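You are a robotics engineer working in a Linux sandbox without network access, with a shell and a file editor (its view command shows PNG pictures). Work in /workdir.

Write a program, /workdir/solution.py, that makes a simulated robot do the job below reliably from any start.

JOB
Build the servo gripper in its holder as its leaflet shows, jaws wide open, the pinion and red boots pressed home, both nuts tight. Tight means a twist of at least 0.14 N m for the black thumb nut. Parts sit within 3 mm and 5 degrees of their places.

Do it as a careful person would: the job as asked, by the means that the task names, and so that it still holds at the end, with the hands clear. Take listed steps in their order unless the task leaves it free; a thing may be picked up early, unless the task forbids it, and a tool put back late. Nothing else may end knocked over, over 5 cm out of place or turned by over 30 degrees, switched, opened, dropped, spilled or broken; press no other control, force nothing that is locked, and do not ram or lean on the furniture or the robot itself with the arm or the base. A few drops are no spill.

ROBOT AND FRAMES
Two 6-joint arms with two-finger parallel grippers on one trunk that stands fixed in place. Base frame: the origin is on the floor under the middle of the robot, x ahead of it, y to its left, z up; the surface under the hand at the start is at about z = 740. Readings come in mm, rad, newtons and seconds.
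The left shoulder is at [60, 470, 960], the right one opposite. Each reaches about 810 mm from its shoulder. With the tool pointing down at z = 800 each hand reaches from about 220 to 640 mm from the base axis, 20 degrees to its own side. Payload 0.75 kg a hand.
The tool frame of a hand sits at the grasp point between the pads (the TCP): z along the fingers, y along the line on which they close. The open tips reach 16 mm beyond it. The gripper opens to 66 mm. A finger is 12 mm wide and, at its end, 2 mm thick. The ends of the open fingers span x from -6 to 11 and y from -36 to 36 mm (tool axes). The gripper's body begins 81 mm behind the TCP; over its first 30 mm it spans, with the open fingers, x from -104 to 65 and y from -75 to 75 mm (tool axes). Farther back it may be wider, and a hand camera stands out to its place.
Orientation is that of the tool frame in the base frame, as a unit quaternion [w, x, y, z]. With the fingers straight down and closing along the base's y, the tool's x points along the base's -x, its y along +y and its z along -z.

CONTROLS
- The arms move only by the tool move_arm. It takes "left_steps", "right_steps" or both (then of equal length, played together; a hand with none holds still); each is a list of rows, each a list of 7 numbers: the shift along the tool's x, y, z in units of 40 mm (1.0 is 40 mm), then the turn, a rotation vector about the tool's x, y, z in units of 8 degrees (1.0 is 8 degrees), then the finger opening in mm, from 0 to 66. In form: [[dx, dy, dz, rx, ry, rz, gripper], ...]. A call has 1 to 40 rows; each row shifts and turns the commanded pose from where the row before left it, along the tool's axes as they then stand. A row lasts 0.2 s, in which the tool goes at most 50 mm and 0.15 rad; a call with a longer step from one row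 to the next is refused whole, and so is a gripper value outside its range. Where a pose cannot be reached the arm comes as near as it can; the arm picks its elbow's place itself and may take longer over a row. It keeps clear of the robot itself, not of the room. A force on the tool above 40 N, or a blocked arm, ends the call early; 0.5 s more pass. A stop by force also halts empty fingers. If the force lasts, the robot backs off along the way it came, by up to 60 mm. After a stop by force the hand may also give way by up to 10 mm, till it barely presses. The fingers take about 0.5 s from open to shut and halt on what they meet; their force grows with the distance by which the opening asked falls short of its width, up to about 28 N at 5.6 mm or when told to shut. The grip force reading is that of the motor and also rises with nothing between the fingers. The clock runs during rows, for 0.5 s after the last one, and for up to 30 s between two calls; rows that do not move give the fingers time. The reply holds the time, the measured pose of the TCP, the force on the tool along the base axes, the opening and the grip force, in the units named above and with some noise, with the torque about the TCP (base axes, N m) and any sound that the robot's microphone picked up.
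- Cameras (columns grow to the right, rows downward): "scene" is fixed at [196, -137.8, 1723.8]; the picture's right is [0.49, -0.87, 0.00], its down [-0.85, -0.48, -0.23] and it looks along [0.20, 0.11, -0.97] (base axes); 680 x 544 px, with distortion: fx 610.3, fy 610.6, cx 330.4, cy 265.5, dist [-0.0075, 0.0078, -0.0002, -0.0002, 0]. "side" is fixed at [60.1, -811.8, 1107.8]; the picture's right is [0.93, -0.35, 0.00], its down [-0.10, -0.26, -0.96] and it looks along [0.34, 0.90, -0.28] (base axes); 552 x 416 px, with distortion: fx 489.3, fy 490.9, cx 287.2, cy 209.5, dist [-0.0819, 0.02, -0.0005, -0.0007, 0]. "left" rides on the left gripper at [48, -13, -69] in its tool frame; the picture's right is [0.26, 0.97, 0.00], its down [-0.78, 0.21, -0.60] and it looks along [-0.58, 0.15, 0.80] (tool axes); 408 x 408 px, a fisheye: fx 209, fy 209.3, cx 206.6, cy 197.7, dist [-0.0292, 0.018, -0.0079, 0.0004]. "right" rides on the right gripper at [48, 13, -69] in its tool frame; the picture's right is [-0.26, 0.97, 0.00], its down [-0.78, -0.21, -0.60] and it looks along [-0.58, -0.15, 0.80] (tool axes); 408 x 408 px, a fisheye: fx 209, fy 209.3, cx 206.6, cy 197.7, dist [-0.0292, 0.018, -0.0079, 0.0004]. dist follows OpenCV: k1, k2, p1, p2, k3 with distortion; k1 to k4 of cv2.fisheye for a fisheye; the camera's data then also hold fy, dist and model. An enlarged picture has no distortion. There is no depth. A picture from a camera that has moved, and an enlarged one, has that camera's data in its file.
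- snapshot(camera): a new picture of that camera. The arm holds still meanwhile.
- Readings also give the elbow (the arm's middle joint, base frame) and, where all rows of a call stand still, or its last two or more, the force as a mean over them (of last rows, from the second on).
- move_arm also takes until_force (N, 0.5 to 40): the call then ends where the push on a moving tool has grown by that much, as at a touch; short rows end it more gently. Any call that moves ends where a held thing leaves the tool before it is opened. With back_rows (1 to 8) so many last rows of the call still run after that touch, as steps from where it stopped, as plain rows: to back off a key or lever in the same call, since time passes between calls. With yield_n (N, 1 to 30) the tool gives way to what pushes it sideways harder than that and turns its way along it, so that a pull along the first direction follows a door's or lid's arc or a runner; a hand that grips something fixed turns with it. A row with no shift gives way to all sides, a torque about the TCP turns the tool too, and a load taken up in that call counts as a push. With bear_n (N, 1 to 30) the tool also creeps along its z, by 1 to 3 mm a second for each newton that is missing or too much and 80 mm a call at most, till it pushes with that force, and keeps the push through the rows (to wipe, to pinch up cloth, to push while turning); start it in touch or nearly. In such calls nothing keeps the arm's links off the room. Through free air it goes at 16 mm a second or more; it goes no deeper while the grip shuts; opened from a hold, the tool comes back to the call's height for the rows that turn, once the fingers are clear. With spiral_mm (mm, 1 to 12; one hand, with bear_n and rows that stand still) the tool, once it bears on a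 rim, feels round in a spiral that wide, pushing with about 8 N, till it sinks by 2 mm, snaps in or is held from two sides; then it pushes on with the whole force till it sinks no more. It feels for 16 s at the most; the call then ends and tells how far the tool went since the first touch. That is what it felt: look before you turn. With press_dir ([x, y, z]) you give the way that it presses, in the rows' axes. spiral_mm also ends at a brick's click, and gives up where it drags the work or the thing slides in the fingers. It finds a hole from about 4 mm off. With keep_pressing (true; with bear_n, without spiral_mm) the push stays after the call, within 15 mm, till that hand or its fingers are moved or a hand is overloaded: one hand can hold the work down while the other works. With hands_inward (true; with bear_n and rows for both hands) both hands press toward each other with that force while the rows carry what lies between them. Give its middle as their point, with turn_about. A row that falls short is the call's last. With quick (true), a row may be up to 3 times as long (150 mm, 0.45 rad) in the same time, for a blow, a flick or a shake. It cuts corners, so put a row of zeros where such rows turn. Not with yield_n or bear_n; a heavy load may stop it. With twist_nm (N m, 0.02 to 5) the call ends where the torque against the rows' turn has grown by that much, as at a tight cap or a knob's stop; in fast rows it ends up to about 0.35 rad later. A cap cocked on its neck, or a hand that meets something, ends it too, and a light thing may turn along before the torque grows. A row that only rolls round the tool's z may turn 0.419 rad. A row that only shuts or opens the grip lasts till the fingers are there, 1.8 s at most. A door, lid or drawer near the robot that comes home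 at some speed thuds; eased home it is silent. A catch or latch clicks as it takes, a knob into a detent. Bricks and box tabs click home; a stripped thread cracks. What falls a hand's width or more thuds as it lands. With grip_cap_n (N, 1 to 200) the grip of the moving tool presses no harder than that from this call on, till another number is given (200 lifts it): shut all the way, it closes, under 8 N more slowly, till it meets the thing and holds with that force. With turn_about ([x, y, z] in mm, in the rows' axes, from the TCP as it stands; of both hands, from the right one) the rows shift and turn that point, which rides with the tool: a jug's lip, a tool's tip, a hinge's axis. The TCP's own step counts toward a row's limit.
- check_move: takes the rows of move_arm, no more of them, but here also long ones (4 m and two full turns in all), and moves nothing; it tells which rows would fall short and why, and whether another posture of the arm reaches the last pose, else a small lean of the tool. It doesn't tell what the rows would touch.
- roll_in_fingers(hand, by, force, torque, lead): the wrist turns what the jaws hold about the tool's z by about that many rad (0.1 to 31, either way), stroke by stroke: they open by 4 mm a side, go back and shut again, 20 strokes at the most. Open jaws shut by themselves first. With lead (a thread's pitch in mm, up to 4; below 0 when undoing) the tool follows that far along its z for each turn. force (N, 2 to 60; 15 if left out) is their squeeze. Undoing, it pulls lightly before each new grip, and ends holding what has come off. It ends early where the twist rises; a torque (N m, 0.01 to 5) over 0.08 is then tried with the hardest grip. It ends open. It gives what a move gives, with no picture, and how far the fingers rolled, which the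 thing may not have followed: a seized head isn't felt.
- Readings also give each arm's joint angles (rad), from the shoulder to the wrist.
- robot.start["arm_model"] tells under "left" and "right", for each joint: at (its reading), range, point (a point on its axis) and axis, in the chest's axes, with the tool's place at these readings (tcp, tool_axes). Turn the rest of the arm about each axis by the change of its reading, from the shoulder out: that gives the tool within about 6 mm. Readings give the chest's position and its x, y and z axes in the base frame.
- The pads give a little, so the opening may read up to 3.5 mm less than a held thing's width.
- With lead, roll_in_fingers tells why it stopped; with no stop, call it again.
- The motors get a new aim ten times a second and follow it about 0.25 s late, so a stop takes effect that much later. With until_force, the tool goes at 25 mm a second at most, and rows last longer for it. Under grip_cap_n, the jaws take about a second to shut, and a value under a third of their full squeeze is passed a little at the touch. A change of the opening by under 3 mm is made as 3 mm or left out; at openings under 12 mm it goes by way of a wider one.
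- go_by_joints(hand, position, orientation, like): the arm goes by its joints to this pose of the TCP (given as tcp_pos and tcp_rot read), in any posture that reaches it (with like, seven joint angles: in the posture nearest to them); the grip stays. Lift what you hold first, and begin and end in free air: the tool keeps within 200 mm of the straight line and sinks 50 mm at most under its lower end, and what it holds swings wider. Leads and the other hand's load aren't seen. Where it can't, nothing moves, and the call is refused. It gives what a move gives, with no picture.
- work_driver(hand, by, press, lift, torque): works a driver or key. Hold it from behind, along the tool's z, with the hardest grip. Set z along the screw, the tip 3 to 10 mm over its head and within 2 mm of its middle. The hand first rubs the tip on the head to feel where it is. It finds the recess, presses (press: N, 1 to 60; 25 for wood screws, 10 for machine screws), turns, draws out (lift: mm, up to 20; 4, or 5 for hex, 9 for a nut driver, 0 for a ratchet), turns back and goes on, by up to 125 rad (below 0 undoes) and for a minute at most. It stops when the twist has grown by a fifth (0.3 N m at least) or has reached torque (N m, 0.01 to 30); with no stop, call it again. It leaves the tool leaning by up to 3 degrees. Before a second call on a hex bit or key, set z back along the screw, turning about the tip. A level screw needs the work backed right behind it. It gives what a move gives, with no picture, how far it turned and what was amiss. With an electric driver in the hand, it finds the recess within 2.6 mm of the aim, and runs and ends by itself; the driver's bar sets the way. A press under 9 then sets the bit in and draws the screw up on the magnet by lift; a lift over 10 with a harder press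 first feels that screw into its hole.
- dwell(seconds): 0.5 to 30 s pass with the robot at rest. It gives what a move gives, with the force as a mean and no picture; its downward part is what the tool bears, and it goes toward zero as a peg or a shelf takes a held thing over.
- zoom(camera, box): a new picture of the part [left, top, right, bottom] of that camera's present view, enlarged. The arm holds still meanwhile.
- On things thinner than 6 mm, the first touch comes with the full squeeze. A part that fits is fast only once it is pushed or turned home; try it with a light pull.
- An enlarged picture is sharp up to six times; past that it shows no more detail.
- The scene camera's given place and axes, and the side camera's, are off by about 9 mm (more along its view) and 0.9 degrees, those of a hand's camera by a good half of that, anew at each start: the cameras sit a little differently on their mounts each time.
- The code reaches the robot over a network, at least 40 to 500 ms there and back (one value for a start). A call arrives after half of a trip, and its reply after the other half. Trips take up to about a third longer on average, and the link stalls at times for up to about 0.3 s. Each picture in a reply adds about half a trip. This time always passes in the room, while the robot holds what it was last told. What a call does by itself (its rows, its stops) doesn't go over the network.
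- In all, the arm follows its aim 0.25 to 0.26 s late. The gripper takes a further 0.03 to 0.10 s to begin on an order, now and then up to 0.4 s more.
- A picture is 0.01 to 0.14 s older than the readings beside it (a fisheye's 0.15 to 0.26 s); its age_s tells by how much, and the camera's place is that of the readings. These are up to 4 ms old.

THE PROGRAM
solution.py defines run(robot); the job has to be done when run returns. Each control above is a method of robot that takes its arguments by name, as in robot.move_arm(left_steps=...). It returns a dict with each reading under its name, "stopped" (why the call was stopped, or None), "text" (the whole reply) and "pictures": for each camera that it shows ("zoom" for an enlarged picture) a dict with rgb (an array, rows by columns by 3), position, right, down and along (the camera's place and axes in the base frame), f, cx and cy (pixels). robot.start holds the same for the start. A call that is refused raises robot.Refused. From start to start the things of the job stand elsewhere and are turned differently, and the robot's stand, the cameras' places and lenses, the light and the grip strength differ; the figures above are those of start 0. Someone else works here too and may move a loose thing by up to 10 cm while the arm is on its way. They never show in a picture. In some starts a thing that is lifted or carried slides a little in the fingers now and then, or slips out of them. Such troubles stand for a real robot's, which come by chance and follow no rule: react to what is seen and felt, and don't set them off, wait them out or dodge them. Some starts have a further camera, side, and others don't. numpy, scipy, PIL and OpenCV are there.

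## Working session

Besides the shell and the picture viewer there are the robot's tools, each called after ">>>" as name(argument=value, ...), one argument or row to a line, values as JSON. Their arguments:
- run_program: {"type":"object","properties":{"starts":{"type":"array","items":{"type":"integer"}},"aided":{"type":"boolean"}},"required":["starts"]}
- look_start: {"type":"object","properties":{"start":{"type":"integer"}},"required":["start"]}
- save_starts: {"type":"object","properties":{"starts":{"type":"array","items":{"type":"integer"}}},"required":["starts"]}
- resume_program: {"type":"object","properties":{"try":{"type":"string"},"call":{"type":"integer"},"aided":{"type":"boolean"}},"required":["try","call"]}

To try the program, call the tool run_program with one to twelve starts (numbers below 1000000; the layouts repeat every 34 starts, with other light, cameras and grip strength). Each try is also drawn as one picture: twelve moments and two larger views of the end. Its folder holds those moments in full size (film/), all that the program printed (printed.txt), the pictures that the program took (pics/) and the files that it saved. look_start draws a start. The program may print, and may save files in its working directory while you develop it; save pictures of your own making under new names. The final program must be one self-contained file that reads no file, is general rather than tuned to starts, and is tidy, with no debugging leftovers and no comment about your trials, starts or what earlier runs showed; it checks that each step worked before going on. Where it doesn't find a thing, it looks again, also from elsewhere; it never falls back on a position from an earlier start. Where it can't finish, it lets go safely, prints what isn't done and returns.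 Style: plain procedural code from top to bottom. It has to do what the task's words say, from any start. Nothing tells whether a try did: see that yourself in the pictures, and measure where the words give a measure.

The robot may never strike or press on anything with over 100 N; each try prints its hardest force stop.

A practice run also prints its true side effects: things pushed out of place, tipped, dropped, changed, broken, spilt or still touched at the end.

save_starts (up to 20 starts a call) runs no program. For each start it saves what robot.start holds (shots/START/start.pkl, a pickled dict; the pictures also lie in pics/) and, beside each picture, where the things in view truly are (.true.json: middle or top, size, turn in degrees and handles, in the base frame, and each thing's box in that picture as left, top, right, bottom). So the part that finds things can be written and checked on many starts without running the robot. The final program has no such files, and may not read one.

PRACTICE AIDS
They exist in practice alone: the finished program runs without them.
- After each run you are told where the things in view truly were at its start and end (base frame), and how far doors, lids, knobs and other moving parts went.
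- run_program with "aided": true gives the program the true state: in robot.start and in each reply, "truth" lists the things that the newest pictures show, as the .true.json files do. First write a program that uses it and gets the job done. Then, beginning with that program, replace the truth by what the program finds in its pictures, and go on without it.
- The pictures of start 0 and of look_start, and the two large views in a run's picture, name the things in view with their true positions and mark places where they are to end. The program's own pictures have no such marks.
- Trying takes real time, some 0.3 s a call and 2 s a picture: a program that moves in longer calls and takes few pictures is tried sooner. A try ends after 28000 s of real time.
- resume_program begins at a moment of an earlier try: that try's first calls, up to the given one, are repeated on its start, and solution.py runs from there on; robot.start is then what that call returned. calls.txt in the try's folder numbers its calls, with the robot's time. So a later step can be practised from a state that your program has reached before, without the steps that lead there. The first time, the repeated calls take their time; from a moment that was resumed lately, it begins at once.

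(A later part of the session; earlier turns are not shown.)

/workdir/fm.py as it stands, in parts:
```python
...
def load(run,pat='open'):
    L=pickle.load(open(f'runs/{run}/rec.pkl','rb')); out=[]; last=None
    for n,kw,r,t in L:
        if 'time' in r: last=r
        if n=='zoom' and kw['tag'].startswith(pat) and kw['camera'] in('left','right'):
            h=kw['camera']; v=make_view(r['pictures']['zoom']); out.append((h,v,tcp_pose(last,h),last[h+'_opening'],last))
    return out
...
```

```bash
cd /workdir && cat src/j_handling.py src/m_run.py
```

```text
# ---------------------------------------------------------------------------
# Taking parts and setting them down
# ---------------------------------------------------------------------------

LOOK_HEIGHT = 45.0

# The shifts and turns of the tool frame in which a part can slide between the pads.
ALONG_PADS = np.array([1, 0, 1, 0, 1, 0])

# How far a part is dragged, how far under its top the fingertips aim, and how many newtons they bear down.
DRAG_LENGTH, DRAG_DEPTH, DRAG_FORCE = 60.0, 4.0, 3.0

# The hardest squeeze for each kind, in newtons. A rubber boot has to stay open for its post.
SQUEEZE = {kind: 200 for kind in HOLDS} | {"boot": 9}


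def held_shape(arm):
    """The shape of the held part. A rubber boot is as narrow as the fingers squash it."""
    if arm["holds"]["kind"] != "boot":
        return SHAPES[arm["holds"]["kind"]]
    across = arm["in hand"][1, :3]
    return squashed(SHAPES["boot"], np.trunc(across / 0.9) if max(abs(across)) > 0.9 else across, arm["opening"] + 0.3)


def look_in_hand(work, arm, mm, degrees):
    """Find how the part sits in the fingers, searching farther if it has slid. Tells whether it was found."""
    kind, shape, before = arm["holds"]["kind"], held_shape(arm), shift(-arm["felt"]) @ arm["in hand"]
    tool, best = inverse(true_mount(work, arm)), {"found": 0.0}
    pivot = tool @ shift(TIP)
    about_up = (true_tool(work, arm)[2, :3] if arm["grasp"]["use"] == "askew" else np.zeros(3)) * 15 * DEG
    for mm, degrees, turns in ((mm, degrees, 1), (7, 9, 5)):
        view = take_view(work, arm["hand"], apply(true_tool(work, arm) @ before, shape["corners"]), 3 + 2 * mm)
        starts = [np.eye(4)] + [turn(axis * k) for axis in (np.array([0, degrees * DEG, 0]), about_up)
                                for k in range(-turns, turns + 1) if k and axis.any()]
        screens = hand_screens(work, view, load=False)
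        screens += placed(inverse(true_camera(work, view)) @ holder_pose(work), built_bodies(work))
        fit = locate(view, [(shape, tool @ before)], pivot,
                     spread([mm, 0.8, mm], [1.0 + 8 * about_up.any(), 2 * degrees, 1.0 + 8 * about_up.any()]), screens,
                     [about(pivot, start) for start in starts], 2.5 * mm, 2 + turns,
                     colour_weigher(work, view, arm["holds"]))
        note("in hand", "found %.2f n %d" % (fit["found"], fit["count"]), six(from_six(fit["six"])))  #D
        sketch(view, "in hand", [(shape, fit["motion"] @ tool @ before)], screens)  #D
        if fit["count"] > 20 and fit["found"] > best["found"] + 0.04:
            best = fit
        if best["found"] > max(1.3 * EDGES_NEEDED[kind], 0.8 * arm["best found"]):
            break
    if best["found"] < max(EDGES_NEEDED[kind], 0.55 * arm["best found"]):
        return False
    arm["in hand"] = shift(arm["felt"]) @ about(shift(TIP), from_six(best["six"])) @ before
    arm["best found"] = best["found"]
    return True


def grasp_pose(work, arm, part, grasp):
    """Where the tool has to be for the grasp and how far it may open; or None, if the grasp does not work there."""
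    kind, bodies = part["kind"], obstacles(work, but=part)
    choices = [(*best_hold(work, arm, kind, part["pose"], grasp, bodies, gap - less, True, room - less), gap, more)
               for gap, room, more in APPROACHES for less in (0, 1)]
    cost, part["pose"], gap, _ = min(choices, key=lambda choice: choice[0] + choice[3])
    return None if cost > 29 else (part["pose"] @ grasp["pose"], min(grasp["width"] + 2 * gap, WIDE_OPEN))


def grip(work, arm, kind):
    """Shut the fingers on a part. Gives their opening."""
    set_grip(work, arm, 0, 2, grip_cap_n=SQUEEZE[kind])
    for _ in range(3 if SQUEEZE[kind] < 28 else 0):
        before = arm["opening"]
        if before - set_grip(work, arm, 0, 2) < 0.6:
            break
    return arm["opening"]


def hover_over(work, arm, part, grasp):
    """Bring the hand over a loose part and look where it lies now. Gives the grasp's pose and opening, or None."""
    approach = grasp_pose(work, arm, part, grasp)
    for _ in range(3):
        if approach is None:
            break
        travel(work, arm, lifted(approach[0], LOOK_HEIGHT), WIDE_OPEN)
        off = look_at_part(work, arm["hand"], part, 5, 8)
        if off is not None and off > 2:
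            off = look_at_part(work, arm["hand"], part, 1.5, 3)
        if off is None:
            lose(part)
            break
        approach = grasp_pose(work, arm, part, grasp)
        if approach is not None and np.linalg.norm(miss(work, arm, approach[0])[1]) < 35 * DEG:
            return approach
    return None


def squared_up(in_hand):
    """A box that is gripped askew turns till its nearest face lies against a pad."""
    normal = max([*in_hand[:3, :3].T, *-in_hand[:3, :3].T], key=lambda normal: normal[1])
    return about(shift(TIP), turn(unit(np.cross(normal, [0, 1, 0])) * np.arccos(min(normal[1], 1)))) @ in_hand


def pick_up(work, arm, part, grasp):
    """Take a loose part and lift it off the table. Tells whether it is seen in the fingers."""
    make_room(work, arm)
    approach = hover_over(work, arm, part, grasp)
    if approach is None:
        return False
    pose, opening = approach
    glide(work, arm, lifted(pose, 24), 6.0, opening)
    if settle(work, arm, pose, (14, 5, 0)):
        look_at_part(work, arm["hand"], part, 1.5, 3)
        width = grip(work, arm, part["kind"])
        note("gripped", width, grasp["width"], truth(part["kind"]))  #D
        if max(grasp["width"] * (1 if grasp["use"] == "build" else 0.6) - 5.5, 0.3) < width < grasp["width"] + 1.5:
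            slip = to_six(inverse(true_tool(work, arm) @ shift(TIP)) @ part["pose"] @ grasp["pose"] @ shift(TIP))
            note("slip", six(from_six(slip)))  #D
            in_hand = about(shift(TIP), from_six(slip * ALONG_PADS)) @ inverse(grasp["pose"])
            has_turned = width < grasp["width"] - (9 if part["kind"] == "boot" else 4)
            arm.update({"holds": part, "width": width, "grasp": grasp, "best found": 0.0, "felt": np.zeros(3),
                        "in hand": squared_up(in_hand) if has_turned else in_hand})
            part["state"] = "held"
            glide(work, arm, lifted(true_tool(work, arm), 25), 6.0)
            return look_in_hand(work, arm, 1.0, 1.5)
        set_grip(work, arm, opening)
    glide(work, arm, within_reach(arm, lifted(true_tool(work, arm), 30)), 8.0)
    lose(part)
    return False


def carrying_to(arm, pose):
    """Where the tool has to be for the held part to have this pose."""
    return pose @ inverse(arm["in hand"])


def hold_for(work, arm, pose, may_turn=True):
    """The cost of having the held part at a pose, and the pose, turned as its symmetry allows and as the hand needs it.

    The hold counts as the planned one unless the part has slid in the fingers.
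    """
    grasp = arm["grasp"]
    slid = to_six(inverse(grasp["pose"] @ shift(TIP)) @ inverse(arm["in hand"]) @ shift(TIP))
    if np.linalg.norm(slid[[3, 5]]) < 11 * DEG:
        slid = slid * ALONG_PADS
    if np.linalg.norm(slid[:3]) > 5.5 or np.linalg.norm(slid[3:]) > 5 * DEG:
        grasp = dict(grasp, pose=grasp["pose"] @ about(shift(TIP), from_six(slid)))
    return best_hold(work, arm, arm["holds"]["kind"], pose, grasp, obstacles(work), RELEASE_GAP - 1, True,
                     may_turn=may_turn)


def let_go(work, arm, width):
    """Open the fingers a little and draw them off upward."""
    ease_off(work, arm)
    start = true_tool(work, arm)
    set_grip(work, arm, min(width + 2 * RELEASE_GAP + 2, WIDE_OPEN), grip_cap_n=200)
    note("opened", miss(work, arm, start)[0].round(1), arm["force"].round())  #D
    arm.update(holds=None, bound=False)
    nudge(work, arm, lifted(start, 8))
    glide(work, arm, within_reach(arm, lifted(start, 40)), 8.0)


def any_spot(work, arm):
    """The best pose on the free mat for the held part: as it rests, else as it was taken, else as it hangs."""
    part = arm["holds"]
    rests = [(0, rest) for rest in RESTS[part["kind"]]]
    for cost, pose in ((8, part["pose"]), (16, tool_along(0, 20 * DEG) @ arm["in hand"])):
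        rests.append((cost, shift(-pose[:3, 3]) @ pose))
    choices = [(hold_for(work, arm, spot)[0] + cost, spot) for place in free_places(work, part)[:6]
               for cost, rest in rests for spot in lying_at(work, part["kind"], place, [rest], 30)]
    return min(choices, key=lambda choice: choice[0], default=(0, part["pose"]))[1]


def lower_onto(work, arm, spot, seen):
    """Lower the held part onto a spot of the table. Tells whether it got there or met something on the way."""
    pose = carrying_to(arm, spot)
    lowest = apply(pose, np.vstack([HAND_CORNERS, finger_points(arm["width"])]))[:, 2].min()
    pose = lifted(pose, max(0.0, table_height(work) + 1 - lowest))
    if seen:
        sink(work, arm, pose, (14, 4))
    arm["bound"] = True
    sink(work, arm, pose, (-2.5,) if seen else np.arange(25.5, -3, -4))
    return arm["force"][2] > 7 or miss(work, arm, pose)[0][2] > -5


def set_down(work, arm, spot=None):
    """Stand the held part on the table; by touch alone, if it is not seen in the fingers.

    A boot that was held askew is looked for anew, since it is easily taken for one that lies a quarter turn off.
    """
    part = arm["holds"]
    for tries_left in (3, 2, 1, 0):
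        if spot is None or hold_for(work, arm, spot)[0] > 29:
            spot = any_spot(work, arm)
        spot = hold_for(work, arm, spot)[1]
        travel(work, arm, lifted(carrying_to(arm, spot), 30))
        seen = look_in_hand(work, arm, 2.5, 4)
        if tries_left > 1 and hold_for(work, arm, spot)[0] > 29:
            continue
        if lower_onto(work, arm, spot, seen) or not tries_left:
            break
        note("SET DOWN SHORT", six(spot))  #D
        work["shunned"].append(middle_of(part["kind"], spot)[:2])
        arm["bound"], spot = False, None
    let_go(work, arm, max(arm["width"], arm["grasp"]["width"] - 1))
    part.update(state="loose", pose=spot)
    sure = seen and (part["kind"], arm["grasp"]["use"]) != ("boot", "askew")
    if not sure or look_at_part(work, arm["hand"], part, 3, 6) is None:
        lose(part)


def plan_drag(work, part):
    """The arm, its tool's pose and the shift that best draw a part to that arm's side; or None.

    The fingertips bear on the hind half of a flat top, and hook behind any other.
    """
    bodies, fingers = obstacles(work, but=part), finger_points(0)
    corners = apply(part["pose"], SHAPES[part["kind"]]["corners"])
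    top = corners[corners[:, 2] > corners[:, 2].max() - 1.5]
    behind, under = (1.5, 0.0) if np.ptp(top[:, :2], axis=0).min() > 12 else (11.0, 3.0)
    turns = [tool_along(heading * DEG, lean * DEG) @ turn_z(roll * DEG)
             for heading in range(-90, 91, 5) for lean in range(15, 64, 2) for roll in range(0, 360, 10)]
    on_top = shift(top.mean(axis=0) - under * UP) @ np.array(
        [turned @ shift(-fingers[np.argmin(fingers @ turned[2, :3])]) for turned in turns])
    on_top = on_top[(on_top[:, 2, :3] @ HAND_CORNERS.T + on_top[:, 2, 3:]).min(axis=1) > table_height(work) + 14]
    best = (np.inf, None)
    for arm in work["arms"].values():
        tools, way = shift(0, arm["way"] * behind, 0) @ on_top, np.array([0, -arm["way"] * DRAG_LENGTH, 0])
        costs = sum(posture_cost(arm, shift(end - DRAG_DEPTH * UP) @ tools, True) for end in (0 * way, way))
        costs += (tools[:, 2, 1] / 0.1) ** 2
        for k in np.argsort(costs):
            if costs[k] >= best[0]:
                break
            along = [shift(share * way - DRAG_DEPTH / 2 * UP) @ tools[k] for share in (0, 0.3, 0.6, 1)]
            finger_room, hand_room = (clearance(bodies, np.vstack([apply(pose, points) for pose in along]), enough)
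                                      for points, enough in ((fingers, 6), (HAND_POINTS, 18)))
            cost = costs[k] + ((6 - finger_room) / 2) ** 2 + ((18 - hand_room) / 5) ** 2
            if finger_room > 1 and hand_room > 3.5 and cost < best[0]:
                best = (cost, (arm, tools[k], way))
    note("drag", part["kind"], "%.1f" % best[0], best[1] and (best[1][0]["hand"], describe({"pose": best[1][1]})))  #D
    return best[1]


def drag_out(work, part):
    """Draw a part that no grasp gets at sideways, under the shut fingertips. Tells whether there was room to try."""
    drag = plan_drag(work, part)
    if drag is None:
        return False
    (arm, tool, way), middle = drag, middle_of(part["kind"], part["pose"])
    make_room(work, arm)
    travel(work, arm, within_reach(arm, lifted(tool, LOOK_HEIGHT)), WIDE_OPEN)
    if all(look_at_part(work, arm["hand"], part, mm, 3) is not None for mm in (5, 1.5)):
        tool = shift(middle_of(part["kind"], part["pose"]) - middle) @ tool
        glide(work, arm, lifted(tool, 24), 6.0, 0)
        if settle(work, arm, lifted(tool, 4), (10, 0)):
            arm["bound"] = True
            sink(work, arm, tool, (-DRAG_DEPTH,))
            peek(work, "drag", middle)  #D
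            follow(work, arm, straight(arm, tool, shift(way) @ tool, 4.0) + pressing_lead(arm, DRAG_FORCE))
            note("dragged", miss(work, arm, shift(way) @ tool)[0].round(1), arm["force"].round())  #D
            peek(work, "dragged", middle + way)  #D
            ease_off(work, arm)
            arm["bound"] = False
        glide(work, arm, within_reach(arm, lifted(true_tool(work, arm), 30)), 8.0)
    lose(part)
    return True


def free_hands(work):
    """After a slip or a failed try: set down what the fingers still pinch, and go clear."""
    for arm in work["arms"].values():
        while arm["holds"]:
            part, arm["width"] = arm["holds"], 0.0
            try:
                ease_off(work, arm)
                arm["bound"] = False
                if set_grip(work, arm, 0, 3) > 1.0:
                    arm["width"] = arm["opening"]
                    glide(work, arm, within_reach(arm, lifted(true_tool(work, arm), 25)), 6.0)
                    set_down(work, arm)
                else:
                    arm["holds"] = None
                    lose(part)
            except Slipped:
                continue
        arm["bound"] = False
        rise(work, arm)
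# ---------------------------------------------------------------------------
# The job
# ---------------------------------------------------------------------------

TRIES_PER_STEP = 14


def set_up(work):
    """Find the holder and learn each arm's offsets. Tells whether that worked."""
    if not any(find_holder(work) for _ in range(3)):
        return False
    return all(any(calibrate(work, arm) for _ in range(2)) for arm in work["arms"].values())


def avoid(work, arm, kind, tool):
    """Holding that kind of part at this pose of the tool has failed, so plans will prefer other ways."""
    work["failed"].append({"hand": arm["hand"], "kind": kind, "tool": tool})


def move_part(work, parts, seat, detour=False):
    """Take the handiest of the parts, and build it in or set it down on its way there. Tells whether it could try."""
    plans = [(plan(work, part, holder_pose(work) @ seat, detour), part) for part in parts]
    plans = [(*choice, part) for choice, part in plans if choice]
    if not plans:
        return any(pick_costs(work, part).min() == np.inf and drag_out(work, part) for part in parts)
    _, arm, grasp, spot, part = min(plans, key=lambda choice: choice[0])
    try:
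        if not pick_up(work, arm, part, grasp):
            note("PICK FAILED", part["kind"], truth(part["kind"]))  #D
            avoid(work, arm, part["kind"], last_seen(part) @ grasp["pose"])
        elif spot is not None:
            set_down(work, arm, spot)
        else:
            pose = hold_for(work, arm, holder_pose(work) @ seat)[1]
            build_in(work, arm, seat)
            if part["state"] != "built":
                note("BUILD FAILED", part["kind"], part["state"], truth(part["kind"]))  #D
                avoid(work, arm, part["kind"], pose @ grasp["pose"])
                free_hands(work)
                lose(part)
    except Slipped:
        note("SLIPPED", part["kind"], arm["opening"], truth(part["kind"]))  #D
        housing_touched(work)
    free_hands(work)
    return True


def fetch_early(work):
    """Bring forward each part behind the holder that will be hard to get at once more is built."""
    loose = [part for part in work["parts"] if part["state"] == "loose" and part["pose"] is not None]
    for part in loose:
        x, y, _ = middle_of(part["kind"], part["pose"]) - holder_pose(work)[:3, 3]
        if x > -20 and abs(y) < 170:
            number = max(number for number, (kind, _) in enumerate(STEPS) if kind == part["kind"])
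            built_by_then = [{"kind": kind, "state": "built", "seat": seat} for kind, seat in STEPS[:number]]
            cost = pick_costs(dict(work, parts=loose + built_by_then), part).min()
            note("later", part["kind"], (round(x), round(y)), "%.1f" % cost)  #D
            if cost > TIGHT_COST + 0.5 and cost >= pick_costs(work, part).min() + 2:
                if move_part(work, [part], STEPS[number][1], detour=True):
                    return True
    return False


def part_in(work, kind, seat):
    """The part that is in the seat, or None. One that has dropped into it counts as built in."""
    for part in work["parts"]:
        if part["kind"] == kind and part["state"] == "loose" and part["pose"] is not None:
            off = apart(kind, holder_pose(work) @ seat, part["pose"])
            if is_seated(kind, off):
                part.update(state="built", seat=seat, off=off, snapped=False, home=False)
        if part["kind"] == kind and part["state"] == "built" and np.linalg.norm((part["seat"] - seat)[:2, 3]) < 20:
            return part
    return None


def make_fast(work, part):
    """Press or screw a seated part home, or slide its jaw open. Tells whether it is as it should be."""
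    if part["kind"] in PRESS_POINTS and not part["home"]:
        part["home"] = push_home(work, part)
        if not part["home"]:
            return False
    if part["kind"] == "nut":
        return tighten(work, part, 3)
    return part["kind"] not in ("rack", "boot") or keep_open(work, part)


def do_step(work, kind, seat):
    """One step of the leaflet. Tells whether it is done."""
    for attempt in range(TRIES_PER_STEP):
        if part_in(work, kind, seat) is None:
            picture = survey(work)
            if attempt == 0:
                work["before"] = picture
            if kind == "boot":
                find_jaw(work, seat)
            if attempt < 6 and kind in ("servo", "rack") and fetch_early(work):
                continue
            check_survey(work, DEV["truth"]) if attempt == 0 and kind == "servo" else None  #D
        seat = seat_now(work, kind, seat)
        found = [part for part in work["parts"] if (part["kind"], part["state"]) == (kind, "loose")
                 and part["pose"] is not None]
        if part_in(work, kind, seat) is None and not move_part(work, found, seat):
            for part in found:
                part.update(pose=None, last=None)
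        part = part_in(work, kind, seat)
        if part is not None and make_fast(work, part):
            return True
    return False


def built(work, kind):
    return [part for part in work["parts"] if part["kind"] == kind and part["state"] == "built"]


def build(work):
    """Follow the leaflet. Gives what is not done, or None."""
    if not set_up(work):
        return "nothing is built: the holder was not found, or the hands' cameras could not make it out"
    for number, (kind, seat) in enumerate(STEPS):
        if not do_step(work, kind, seat):
            return "not built in: " + ", ".join(kind for kind, _ in STEPS[number:])
        note("STEP", kind, truth(kind), truth("holder"))  #D
        checkpoint(work, "done " + kind)  #D
        if kind == "nut" and len(built(work, "nut")) == 2:
            first = part_in(work, *STEPS[number - 1])
            if not any(tighten(work, first, 2) for _ in range(2)):
                return "a nut is not tight, and the boots are not on"
    if not all([do_step(work, kind, seat) for kind, seat in STEPS if kind == "boot"]):
        return "a jaw is not wide open with its boot on"
    return None


def run(robot):
    work = start_work(robot)
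    work["parts"] = [{"kind": kind, "state": "loose", "pose": None, "last": None, "height": 6.0} for kind, _ in STEPS]
    try:
        undone = build(work)
    except robot.Refused as refusal:
        undone = "stopped, since the robot refused a move: %s" % refusal
    free_hands(work)
    make_room(work)
    print(undone or "The gripper is built.")
```

```bash
cd /workdir && cat t25.py; python3 t25.py 050_start357 cover 528 548; python3 t25.py 050_start357 housing 528 548; ls runs/050_start357/ runs/050_start357/dbg | head -120 | tr '\n' ' '
```

```text
import pickle,sys
C=pickle.load(open(f'runs/{sys.argv[1]}/rec.pkl','rb'))
name=sys.argv[2]
last=None
for i,(n,kw,r) in enumerate(C):
    if int(sys.argv[3])<=i<=int(sys.argv[4]):
        T=[(t['centre'],t['yaw'],t['tilt'],t['foot_top_z']) for t in r.get('truth',[]) if name in t['name']]
        if T and T!=last: print(i,n,T); last=T
528 move_arm [([484.0, 45.0, 802.0], 89.0, 0, [798.0, 806.0])]
529 move_arm [([485.0, 45.0, 802.0], 89.0, 1, [798.0, 807.0])]
530 move_arm [([485.0, 46.0, 802.0], 89.0, 0, [798.0, 806.0])]
534 move_arm [([485.0, 47.0, 803.0], 89.0, 2, [798.0, 808.0])]
535 move_arm [([489.0, 47.0, 813.0], 89.0, 5, [804.0, 821.0])]
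536 move_arm [([485.0, 46.0, 809.0], 89.0, 11, [797.0, 821.0])]
528 move_arm [([485.0, 45.0, 778.0], -91.0, 0, [744.0, 813.0])]
529 move_arm [([485.0, 45.0, 779.0], -90.0, 0, [744.0, 813.0])]
530 move_arm [([485.0, 46.0, 779.0], -90.0, 0, [744.0, 813.0])]
534 move_arm [([485.0, 46.0, 780.0], -90.0, 2, [744.0, 815.0])]
535 move_arm [([487.0, 46.0, 789.0], -90.0, 5, [750.0, 828.0])]
536 move_arm [([481.0, 46.0, 785.0], -90.0, 11, [744.0, 827.0])]
runs/050_start357/: calls.txt dbg film film.png log.txt pics printed.txt rec.pkl solution.py state_143.pkl state_189.pkl state_240.pkl state_282.pkl state_325.pkl state_494.pkl state_98.pkl  runs/050_start357/dbg: 0004_001_examine_holder_1.89.jpg 0005_002_refine.jpg 0007_003_refine.jpg 0008_004_refine.jpg 0010_005_refine.jpg 0012_006_refine.jpg 0014_007_refine.jpg 0016_008_refine.jpg 0018_009_refine.jpg 0021_010_refine.jpg 0022_011_refine.jpg 0024_012_refine.jpg 0026_013_refine.jpg 0028_014_refine.jpg 0030_015_refine.jpg 0032_016_refine.jpg 0035_017_refine.jpg 0036_018_examine_servo_1.80.jpg 0037_019_examine_servo_0.62.jpg 0038_020_examine_plate_1.94.jpg 0039_021_examine_pinion_1.80.jpg 0040_022_examine_rack_1.60.jpg 0041_023_examine_rack_1.73.jpg 0042_024_examine_rack_0.78.jpg 0043_025_examine_rack_1.60.jpg 0044_026_examine_rack_0.77.jpg 0045_027_examine_rack_0.72.jpg 0046_028_examine_cover_2.07.jpg 0047_029_examine_nut_1.61.jpg 0048_030_examine_nut_1.77.jpg 0049_031_examine_nut_0.52.jpg 0050_032_examine_nut_1.61.jpg 0051_033_examine_nut_0.51.jpg 0052_034_examine_boot_1.73.jpg 0053_035_examine_boot_1.72.jpg 0057_036_cross_boot_3.43.jpg 0057_037_cross_boot_3.43.jpg 0057_038_cross_boot_3.43.jpg 0059_039_examine_boot_1.71.jpg 0063_040_cross_boot_3.38.jpg 0063_041_cross_boot_3.38.jpg 0063_042_cross_boot_3.38.jpg 0065_043_refine.jpg 0070_044_refine.jpg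 0073_045_in_hand.jpg 0076_046_in_hand.jpg 0077_047_refine.jpg 0079_048_in_hand.jpg 0080_049_refine.jpg 0085_050_peek_peck.jpg 0086_051_in_hand.jpg 0087_052_refine.jpg 0096_053_peek_let_go.jpg 0097_054_refine.jpg 0098_055_built.jpg 0101_056_refine.jpg 0103_057_refine.jpg 0108_058_refine.jpg 0111_059_in_hand.jpg 0114_060_in_hand.jpg 0115_061_refine.jpg 0117_062_in_hand.jpg 0118_063_refine.jpg 0127_064_peek_peck.jpg 0128_065_in_hand.jpg 0129_066_refine.jpg 0141_067_peek_let_go.jpg 0142_068_refine.jpg 0143_069_built.jpg 0146_070_refine.jpg 0148_071_refine.jpg 0149_072_refine.jpg 0154_073_refine.jpg 0157_074_in_hand.jpg 0160_075_in_hand.jpg 0161_076_refine.jpg 0163_077_in_hand.jpg 0164_078_refine.jpg 0176_079_peek_peck.jpg 0177_080_in_hand.jpg 0178_081_refine.jpg 0187_082_peek_let_go.jpg 0188_083_refine.jpg 0189_084_built.jpg 0192_085_refine.jpg 0194_086_refine.jpg 0199_087_refine.jpg 0202_088_in_hand.jpg 0205_089_in_hand.jpg 0206_090_refine.jpg 0208_091_in_hand.jpg 0209_092_refine.jpg 0225_093_peek_peck.jpg 0226_094_in_hand.jpg 0227_095_refine.jpg 0235_096_peek_let_go.jpg 0236_097_refine.jpg 0237_098_built.jpg 0239_099_refine.jpg 0240_100_built.jpg 0242_101_refine.jpg 
```

```bash
cd /workdir && cat > t101.py <<'E'
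import pickle,sys,numpy as np
np.set_printoptions(precision=2,suppress=True,linewidth=200)
C=pickle.load(open(f'runs/{sys.argv[1]}/rec.pkl','rb'))
for i,(n,kw,r) in enumerate(C):
    if int(sys.argv[2])<=i<=int(sys.argv[3]):
        if n!='move_arm': print(i,n,kw); continue
        h='left' if 'left_steps' in kw else 'right'
        rows=np.array(kw[h+'_steps'])
        print(i,h,len(rows),'sum shift',(rows[:,:3].sum(0)*40),'turn',rows[:,3:6].sum(0)*8,'grip',rows[-1,6],{k:v for k,v in kw.items() if 'steps' not in k})
        print('    t',r['time'],'pos',r[h+'_tcp_pos'],'F',r[h+'_wrist_force'],'T',r[h+'_torque'],'open',r[h+'_opening'],'q',r[h+'_joint angles'],r['stopped'],r.get('heard'))
        print('    ',[(t['name'][:8],t['centre'],t['yaw'],t['tilt']) for t in r.get('truth',[]) if any(k in t['name'] for k in sys.argv[4:])])
E
python3 t101.py 050_start357 526 540 housing nut rack; ls runs/050_start357/dbg | grep -E "^05[2-5]"
```

```text
526 right 1 sum shift [ 0.39  0.61 -0.  ] turn [-0.18  0.11 -0.21] grip 0.0 {}
    t 1026.7 pos [447.6, 35.6, 839.2] F [0.4, 0.7, 0.5] T [-0.09, 0.18, -0.03] open 20.5 q [0.977, 0.845, 0.0, 1.068, -0.278, 0.775, -2.566] None None
     [('rack jaw', [480.0, 58.0, 814.0], 89.0, 0), ('rack jaw', [491.0, 30.0, 814.0], -91.0, 0), ('black th', [454.0, 46.0, 825.0], -3.0, 2), ('black th', [518.0, 45.0, 814.0], -122.0, 0), ('gripper ', [485.0, 45.0, 778.0], -91.0, 0)]
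527 right 1 sum shift [-2.43 -0.87 -0.02] turn [ 0.25 -0.7   0.2 ] grip 0.0 {}
    t 1028.0 pos [444.9, 35.4, 838.0] F [-4.5, -6.8, 0.7] T [0.17, -0.19, 0.1] open 20.5 q [0.977, 0.845, 0.0, 1.068, -0.262, 0.782, -2.573] None None
     [('rack jaw', [480.0, 58.0, 814.0], 89.0, 0), ('rack jaw', [491.0, 30.0, 814.0], -91.0, 0), ('black th', [451.0, 45.0, 824.0], -3.0, 2), ('black th', [518.0, 45.0, 814.0], -122.0, 0), ('gripper ', [485.0, 45.0, 778.0], -91.0, 0)]
528 right 1 sum shift [ 2.72  0.04 -0.02] turn [-0.01  0.78 -0.44] grip 0.0 {}
    t 1029.1 pos [444.9, 35.9, 838.1] F [-6.6, -9.4, 1.2] T [-0.05, 0.16, -0.13] open 20.5 q [0.977, 0.845, 0.0, 1.068, -0.26, 0.78, -2.581] None None
     [('rack jaw', [480.0, 58.0, 814.0], 89.0, 0), ('rack jaw', [491.0, 30.0, 814.0], -91.0, 0), ('black th', [451.0, 46.0, 824.0], -3.0, 2), ('black th', [518.0, 45.0, 814.0], -122.0, 0), ('gripper ', [485.0, 45.0, 778.0], -91.0, 0)]
529 right 3 sum shift [-6.24  0.9   7.76] turn [-0.32 -0.81 -0.16] grip 0.0 {}
    t 1030.8 pos [446.2, 35.7, 834.1] F [-5.4, -7.6, 6.0] T [-0.07, 0.14, -0.1] open 20.5 q [0.977, 0.855, 0.0, 1.065, -0.274, 0.777, -2.566] None None
     [('rack jaw', [480.0, 58.0, 815.0], 90.0, 1), ('rack jaw', [492.0, 30.0, 815.0], -90.0, 0), ('black th', [452.0, 46.0, 820.0], -3.0, 1), ('black th', [518.0, 45.0, 814.0], -121.0, 1), ('gripper ', [485.0, 45.0, 779.0], -90.0, 0)]
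530 right 2 sum shift [-2.32  1.41  3.67] turn [-0.44 -0.2   0.24] grip 0.0 {}
    t 1032.3 pos [445.9, 36.2, 834.1] F [-6.8, -8.1, 7.8] T [0.09, 0.02, 0.02] open 20.5 q [0.979, 0.855, 0.0, 1.065, -0.274, 0.777, -2.566] None None
     [('rack jaw', [480.0, 58.0, 815.0], 89.0, 0), ('rack jaw', [492.0, 31.0, 815.0], -90.0, 0), ('black th', [452.0, 46.0, 820.0], -3.0, 1), ('black th', [518.0, 46.0, 814.0], -121.0, 0), ('gripper ', [485.0, 46.0, 779.0], -90.0, 0)]
531 zoom {'camera': 'side', 'box': [242, 203, 310, 271]}
532 zoom {'camera': 'right', 'box': [160, 141, 228, 209]}
533 zoom {'camera': 'right', 'box': [123, 60, 323, 224]}
534 right 6 sum shift [ 3.11 -7.51 -3.09] turn [-18.3   -1.24  33.77] grip 0.0 {}
    t 1037.2 pos [443.3, 45.2, 833.7] F [-7.9, -11.5, 4.7] T [0.25, -0.12, 0.14] open 20.5 q [1.061, 1.232, 0.0, 0.311, -0.438, 1.426, -1.951] None None
     [('rack jaw', [480.0, 60.0, 815.0], 90.0, 2), ('rack jaw', [492.0, 32.0, 816.0], -90.0, 2), ('black th', [452.0, 48.0, 821.0], -42.0, 2), ('black th', [518.0, 47.0, 815.0], -120.0, 2), ('gripper ', [485.0, 46.0, 780.0], -90.0, 2)]
535 right 2 sum shift [  6.82  -4.18 -10.51] turn [0.93 0.66 0.09] grip 0.0 {}
    t 1038.7 pos [449.0, 44.6, 846.0] F [-6.0, -12.0, 2.0] T [0.07, -0.03, 0.08] open 20.5 q [1.054, 1.237, 0.0, 0.264, -0.438, 1.447, -1.969] None None
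     [('rack jaw', [485.0, 60.0, 825.0], 90.0, 5), ('rack jaw', [497.0, 32.0, 825.0], -90.0, 5), ('black th', [458.0, 47.0, 833.0], -41.0, 5), ('black th', [523.0, 47.0, 821.0], -120.0, 5), ('gripper ', [487.0, 46.0, 789.0], -90.0, 5)]
536 right 1 sum shift [0. 0. 0.] turn [0. 0. 0.] grip 28.5 {'grip_cap_n': 200}
    t 1041.3 pos [447.7, 43.1, 839.9] F [5.5, 9.7, -3.2] T [-0.17, 0.25, -0.07] open 28.4 q [1.054, 1.232, 0.0, 0.288, -0.436, 1.436, -1.963] None None
     [('rack jaw', [483.0, 56.0, 822.0], 89.0, 11), ('rack jaw', [495.0, 31.0, 820.0], -90.0, 11), ('black th', [456.0, 46.0, 832.0], -41.0, 11), ('black th', [520.0, 46.0, 814.0], -119.0, 11), ('gripper ', [481.0, 46.0, 785.0], -90.0, 11)]
537 right 3 sum shift [ 17.2   -0.24 -23.59] turn [1.24 0.76 0.49] grip 28.5 {}
    t 1042.9 pos [450.2, 44.3, 854.1] F [1.5, 1.7, -4.9] T [0.31, -0.06, 0.14] open 28.4 q [1.054, 1.246, 0.0, 0.218, -0.442, 1.473, -1.983] None None
     [('rack jaw', [483.0, 56.0, 822.0], 89.0, 11), ('rack jaw', [495.0, 31.0, 820.0], -90.0, 11), ('black th', [456.0, 46.0, 832.0], -41.0, 11), ('black th', [520.0, 46.0, 814.0], -119.0, 11), ('gripper ', [481.0, 46.0, 785.0], -90.0, 11)]
538 right 6 sum shift [  8.07  17.4  -32.32] turn [-0.09 -0.07  0.37] grip 28.5 {}
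    t 1045.3 pos [440.1, 27.0, 886.6] F [13.3, 23.7, -0.3] T [-0.19, 0.26, -0.11] open 28.4 q [1.054, 0.981, 0.0, 0.637, -0.456, 1.339, -1.913] None None
     [('rack jaw', [483.0, 56.0, 822.0], 89.0, 11), ('rack jaw', [495.0, 31.0, 820.0], -90.0, 11), ('black th', [456.0, 46.0, 832.0], -41.0, 11), ('black th', [520.0, 46.0, 814.0], -119.0, 11), ('gripper ', [481.0, 46.0, 785.0], -90.0, 11)]
539 zoom {'camera': 'side', 'box': [242, 203, 310, 271]}
540 zoom {'camera': 'right', 'box': [119, 77, 257, 206]}
0531_158_peek_peck.jpg
0532_159_in_hand.jpg
0533_160_refine.jpg
0539_161_peek_let_go.jpg
0540_162_refine.jpg
0541_163_built.jpg
0544_164_refine.jpg
0545_165_built.jpg
0547_166_refine.jpg
0548_167_built.jpg
0551_168_refine.jpg
0552_169_examine_nut_0.39.jpg
0553_170_examine_nut_0.77.jpg
0554_171_examine_nut_0.39.jpg
0559_172_examine_nut_0.96.jpg
```

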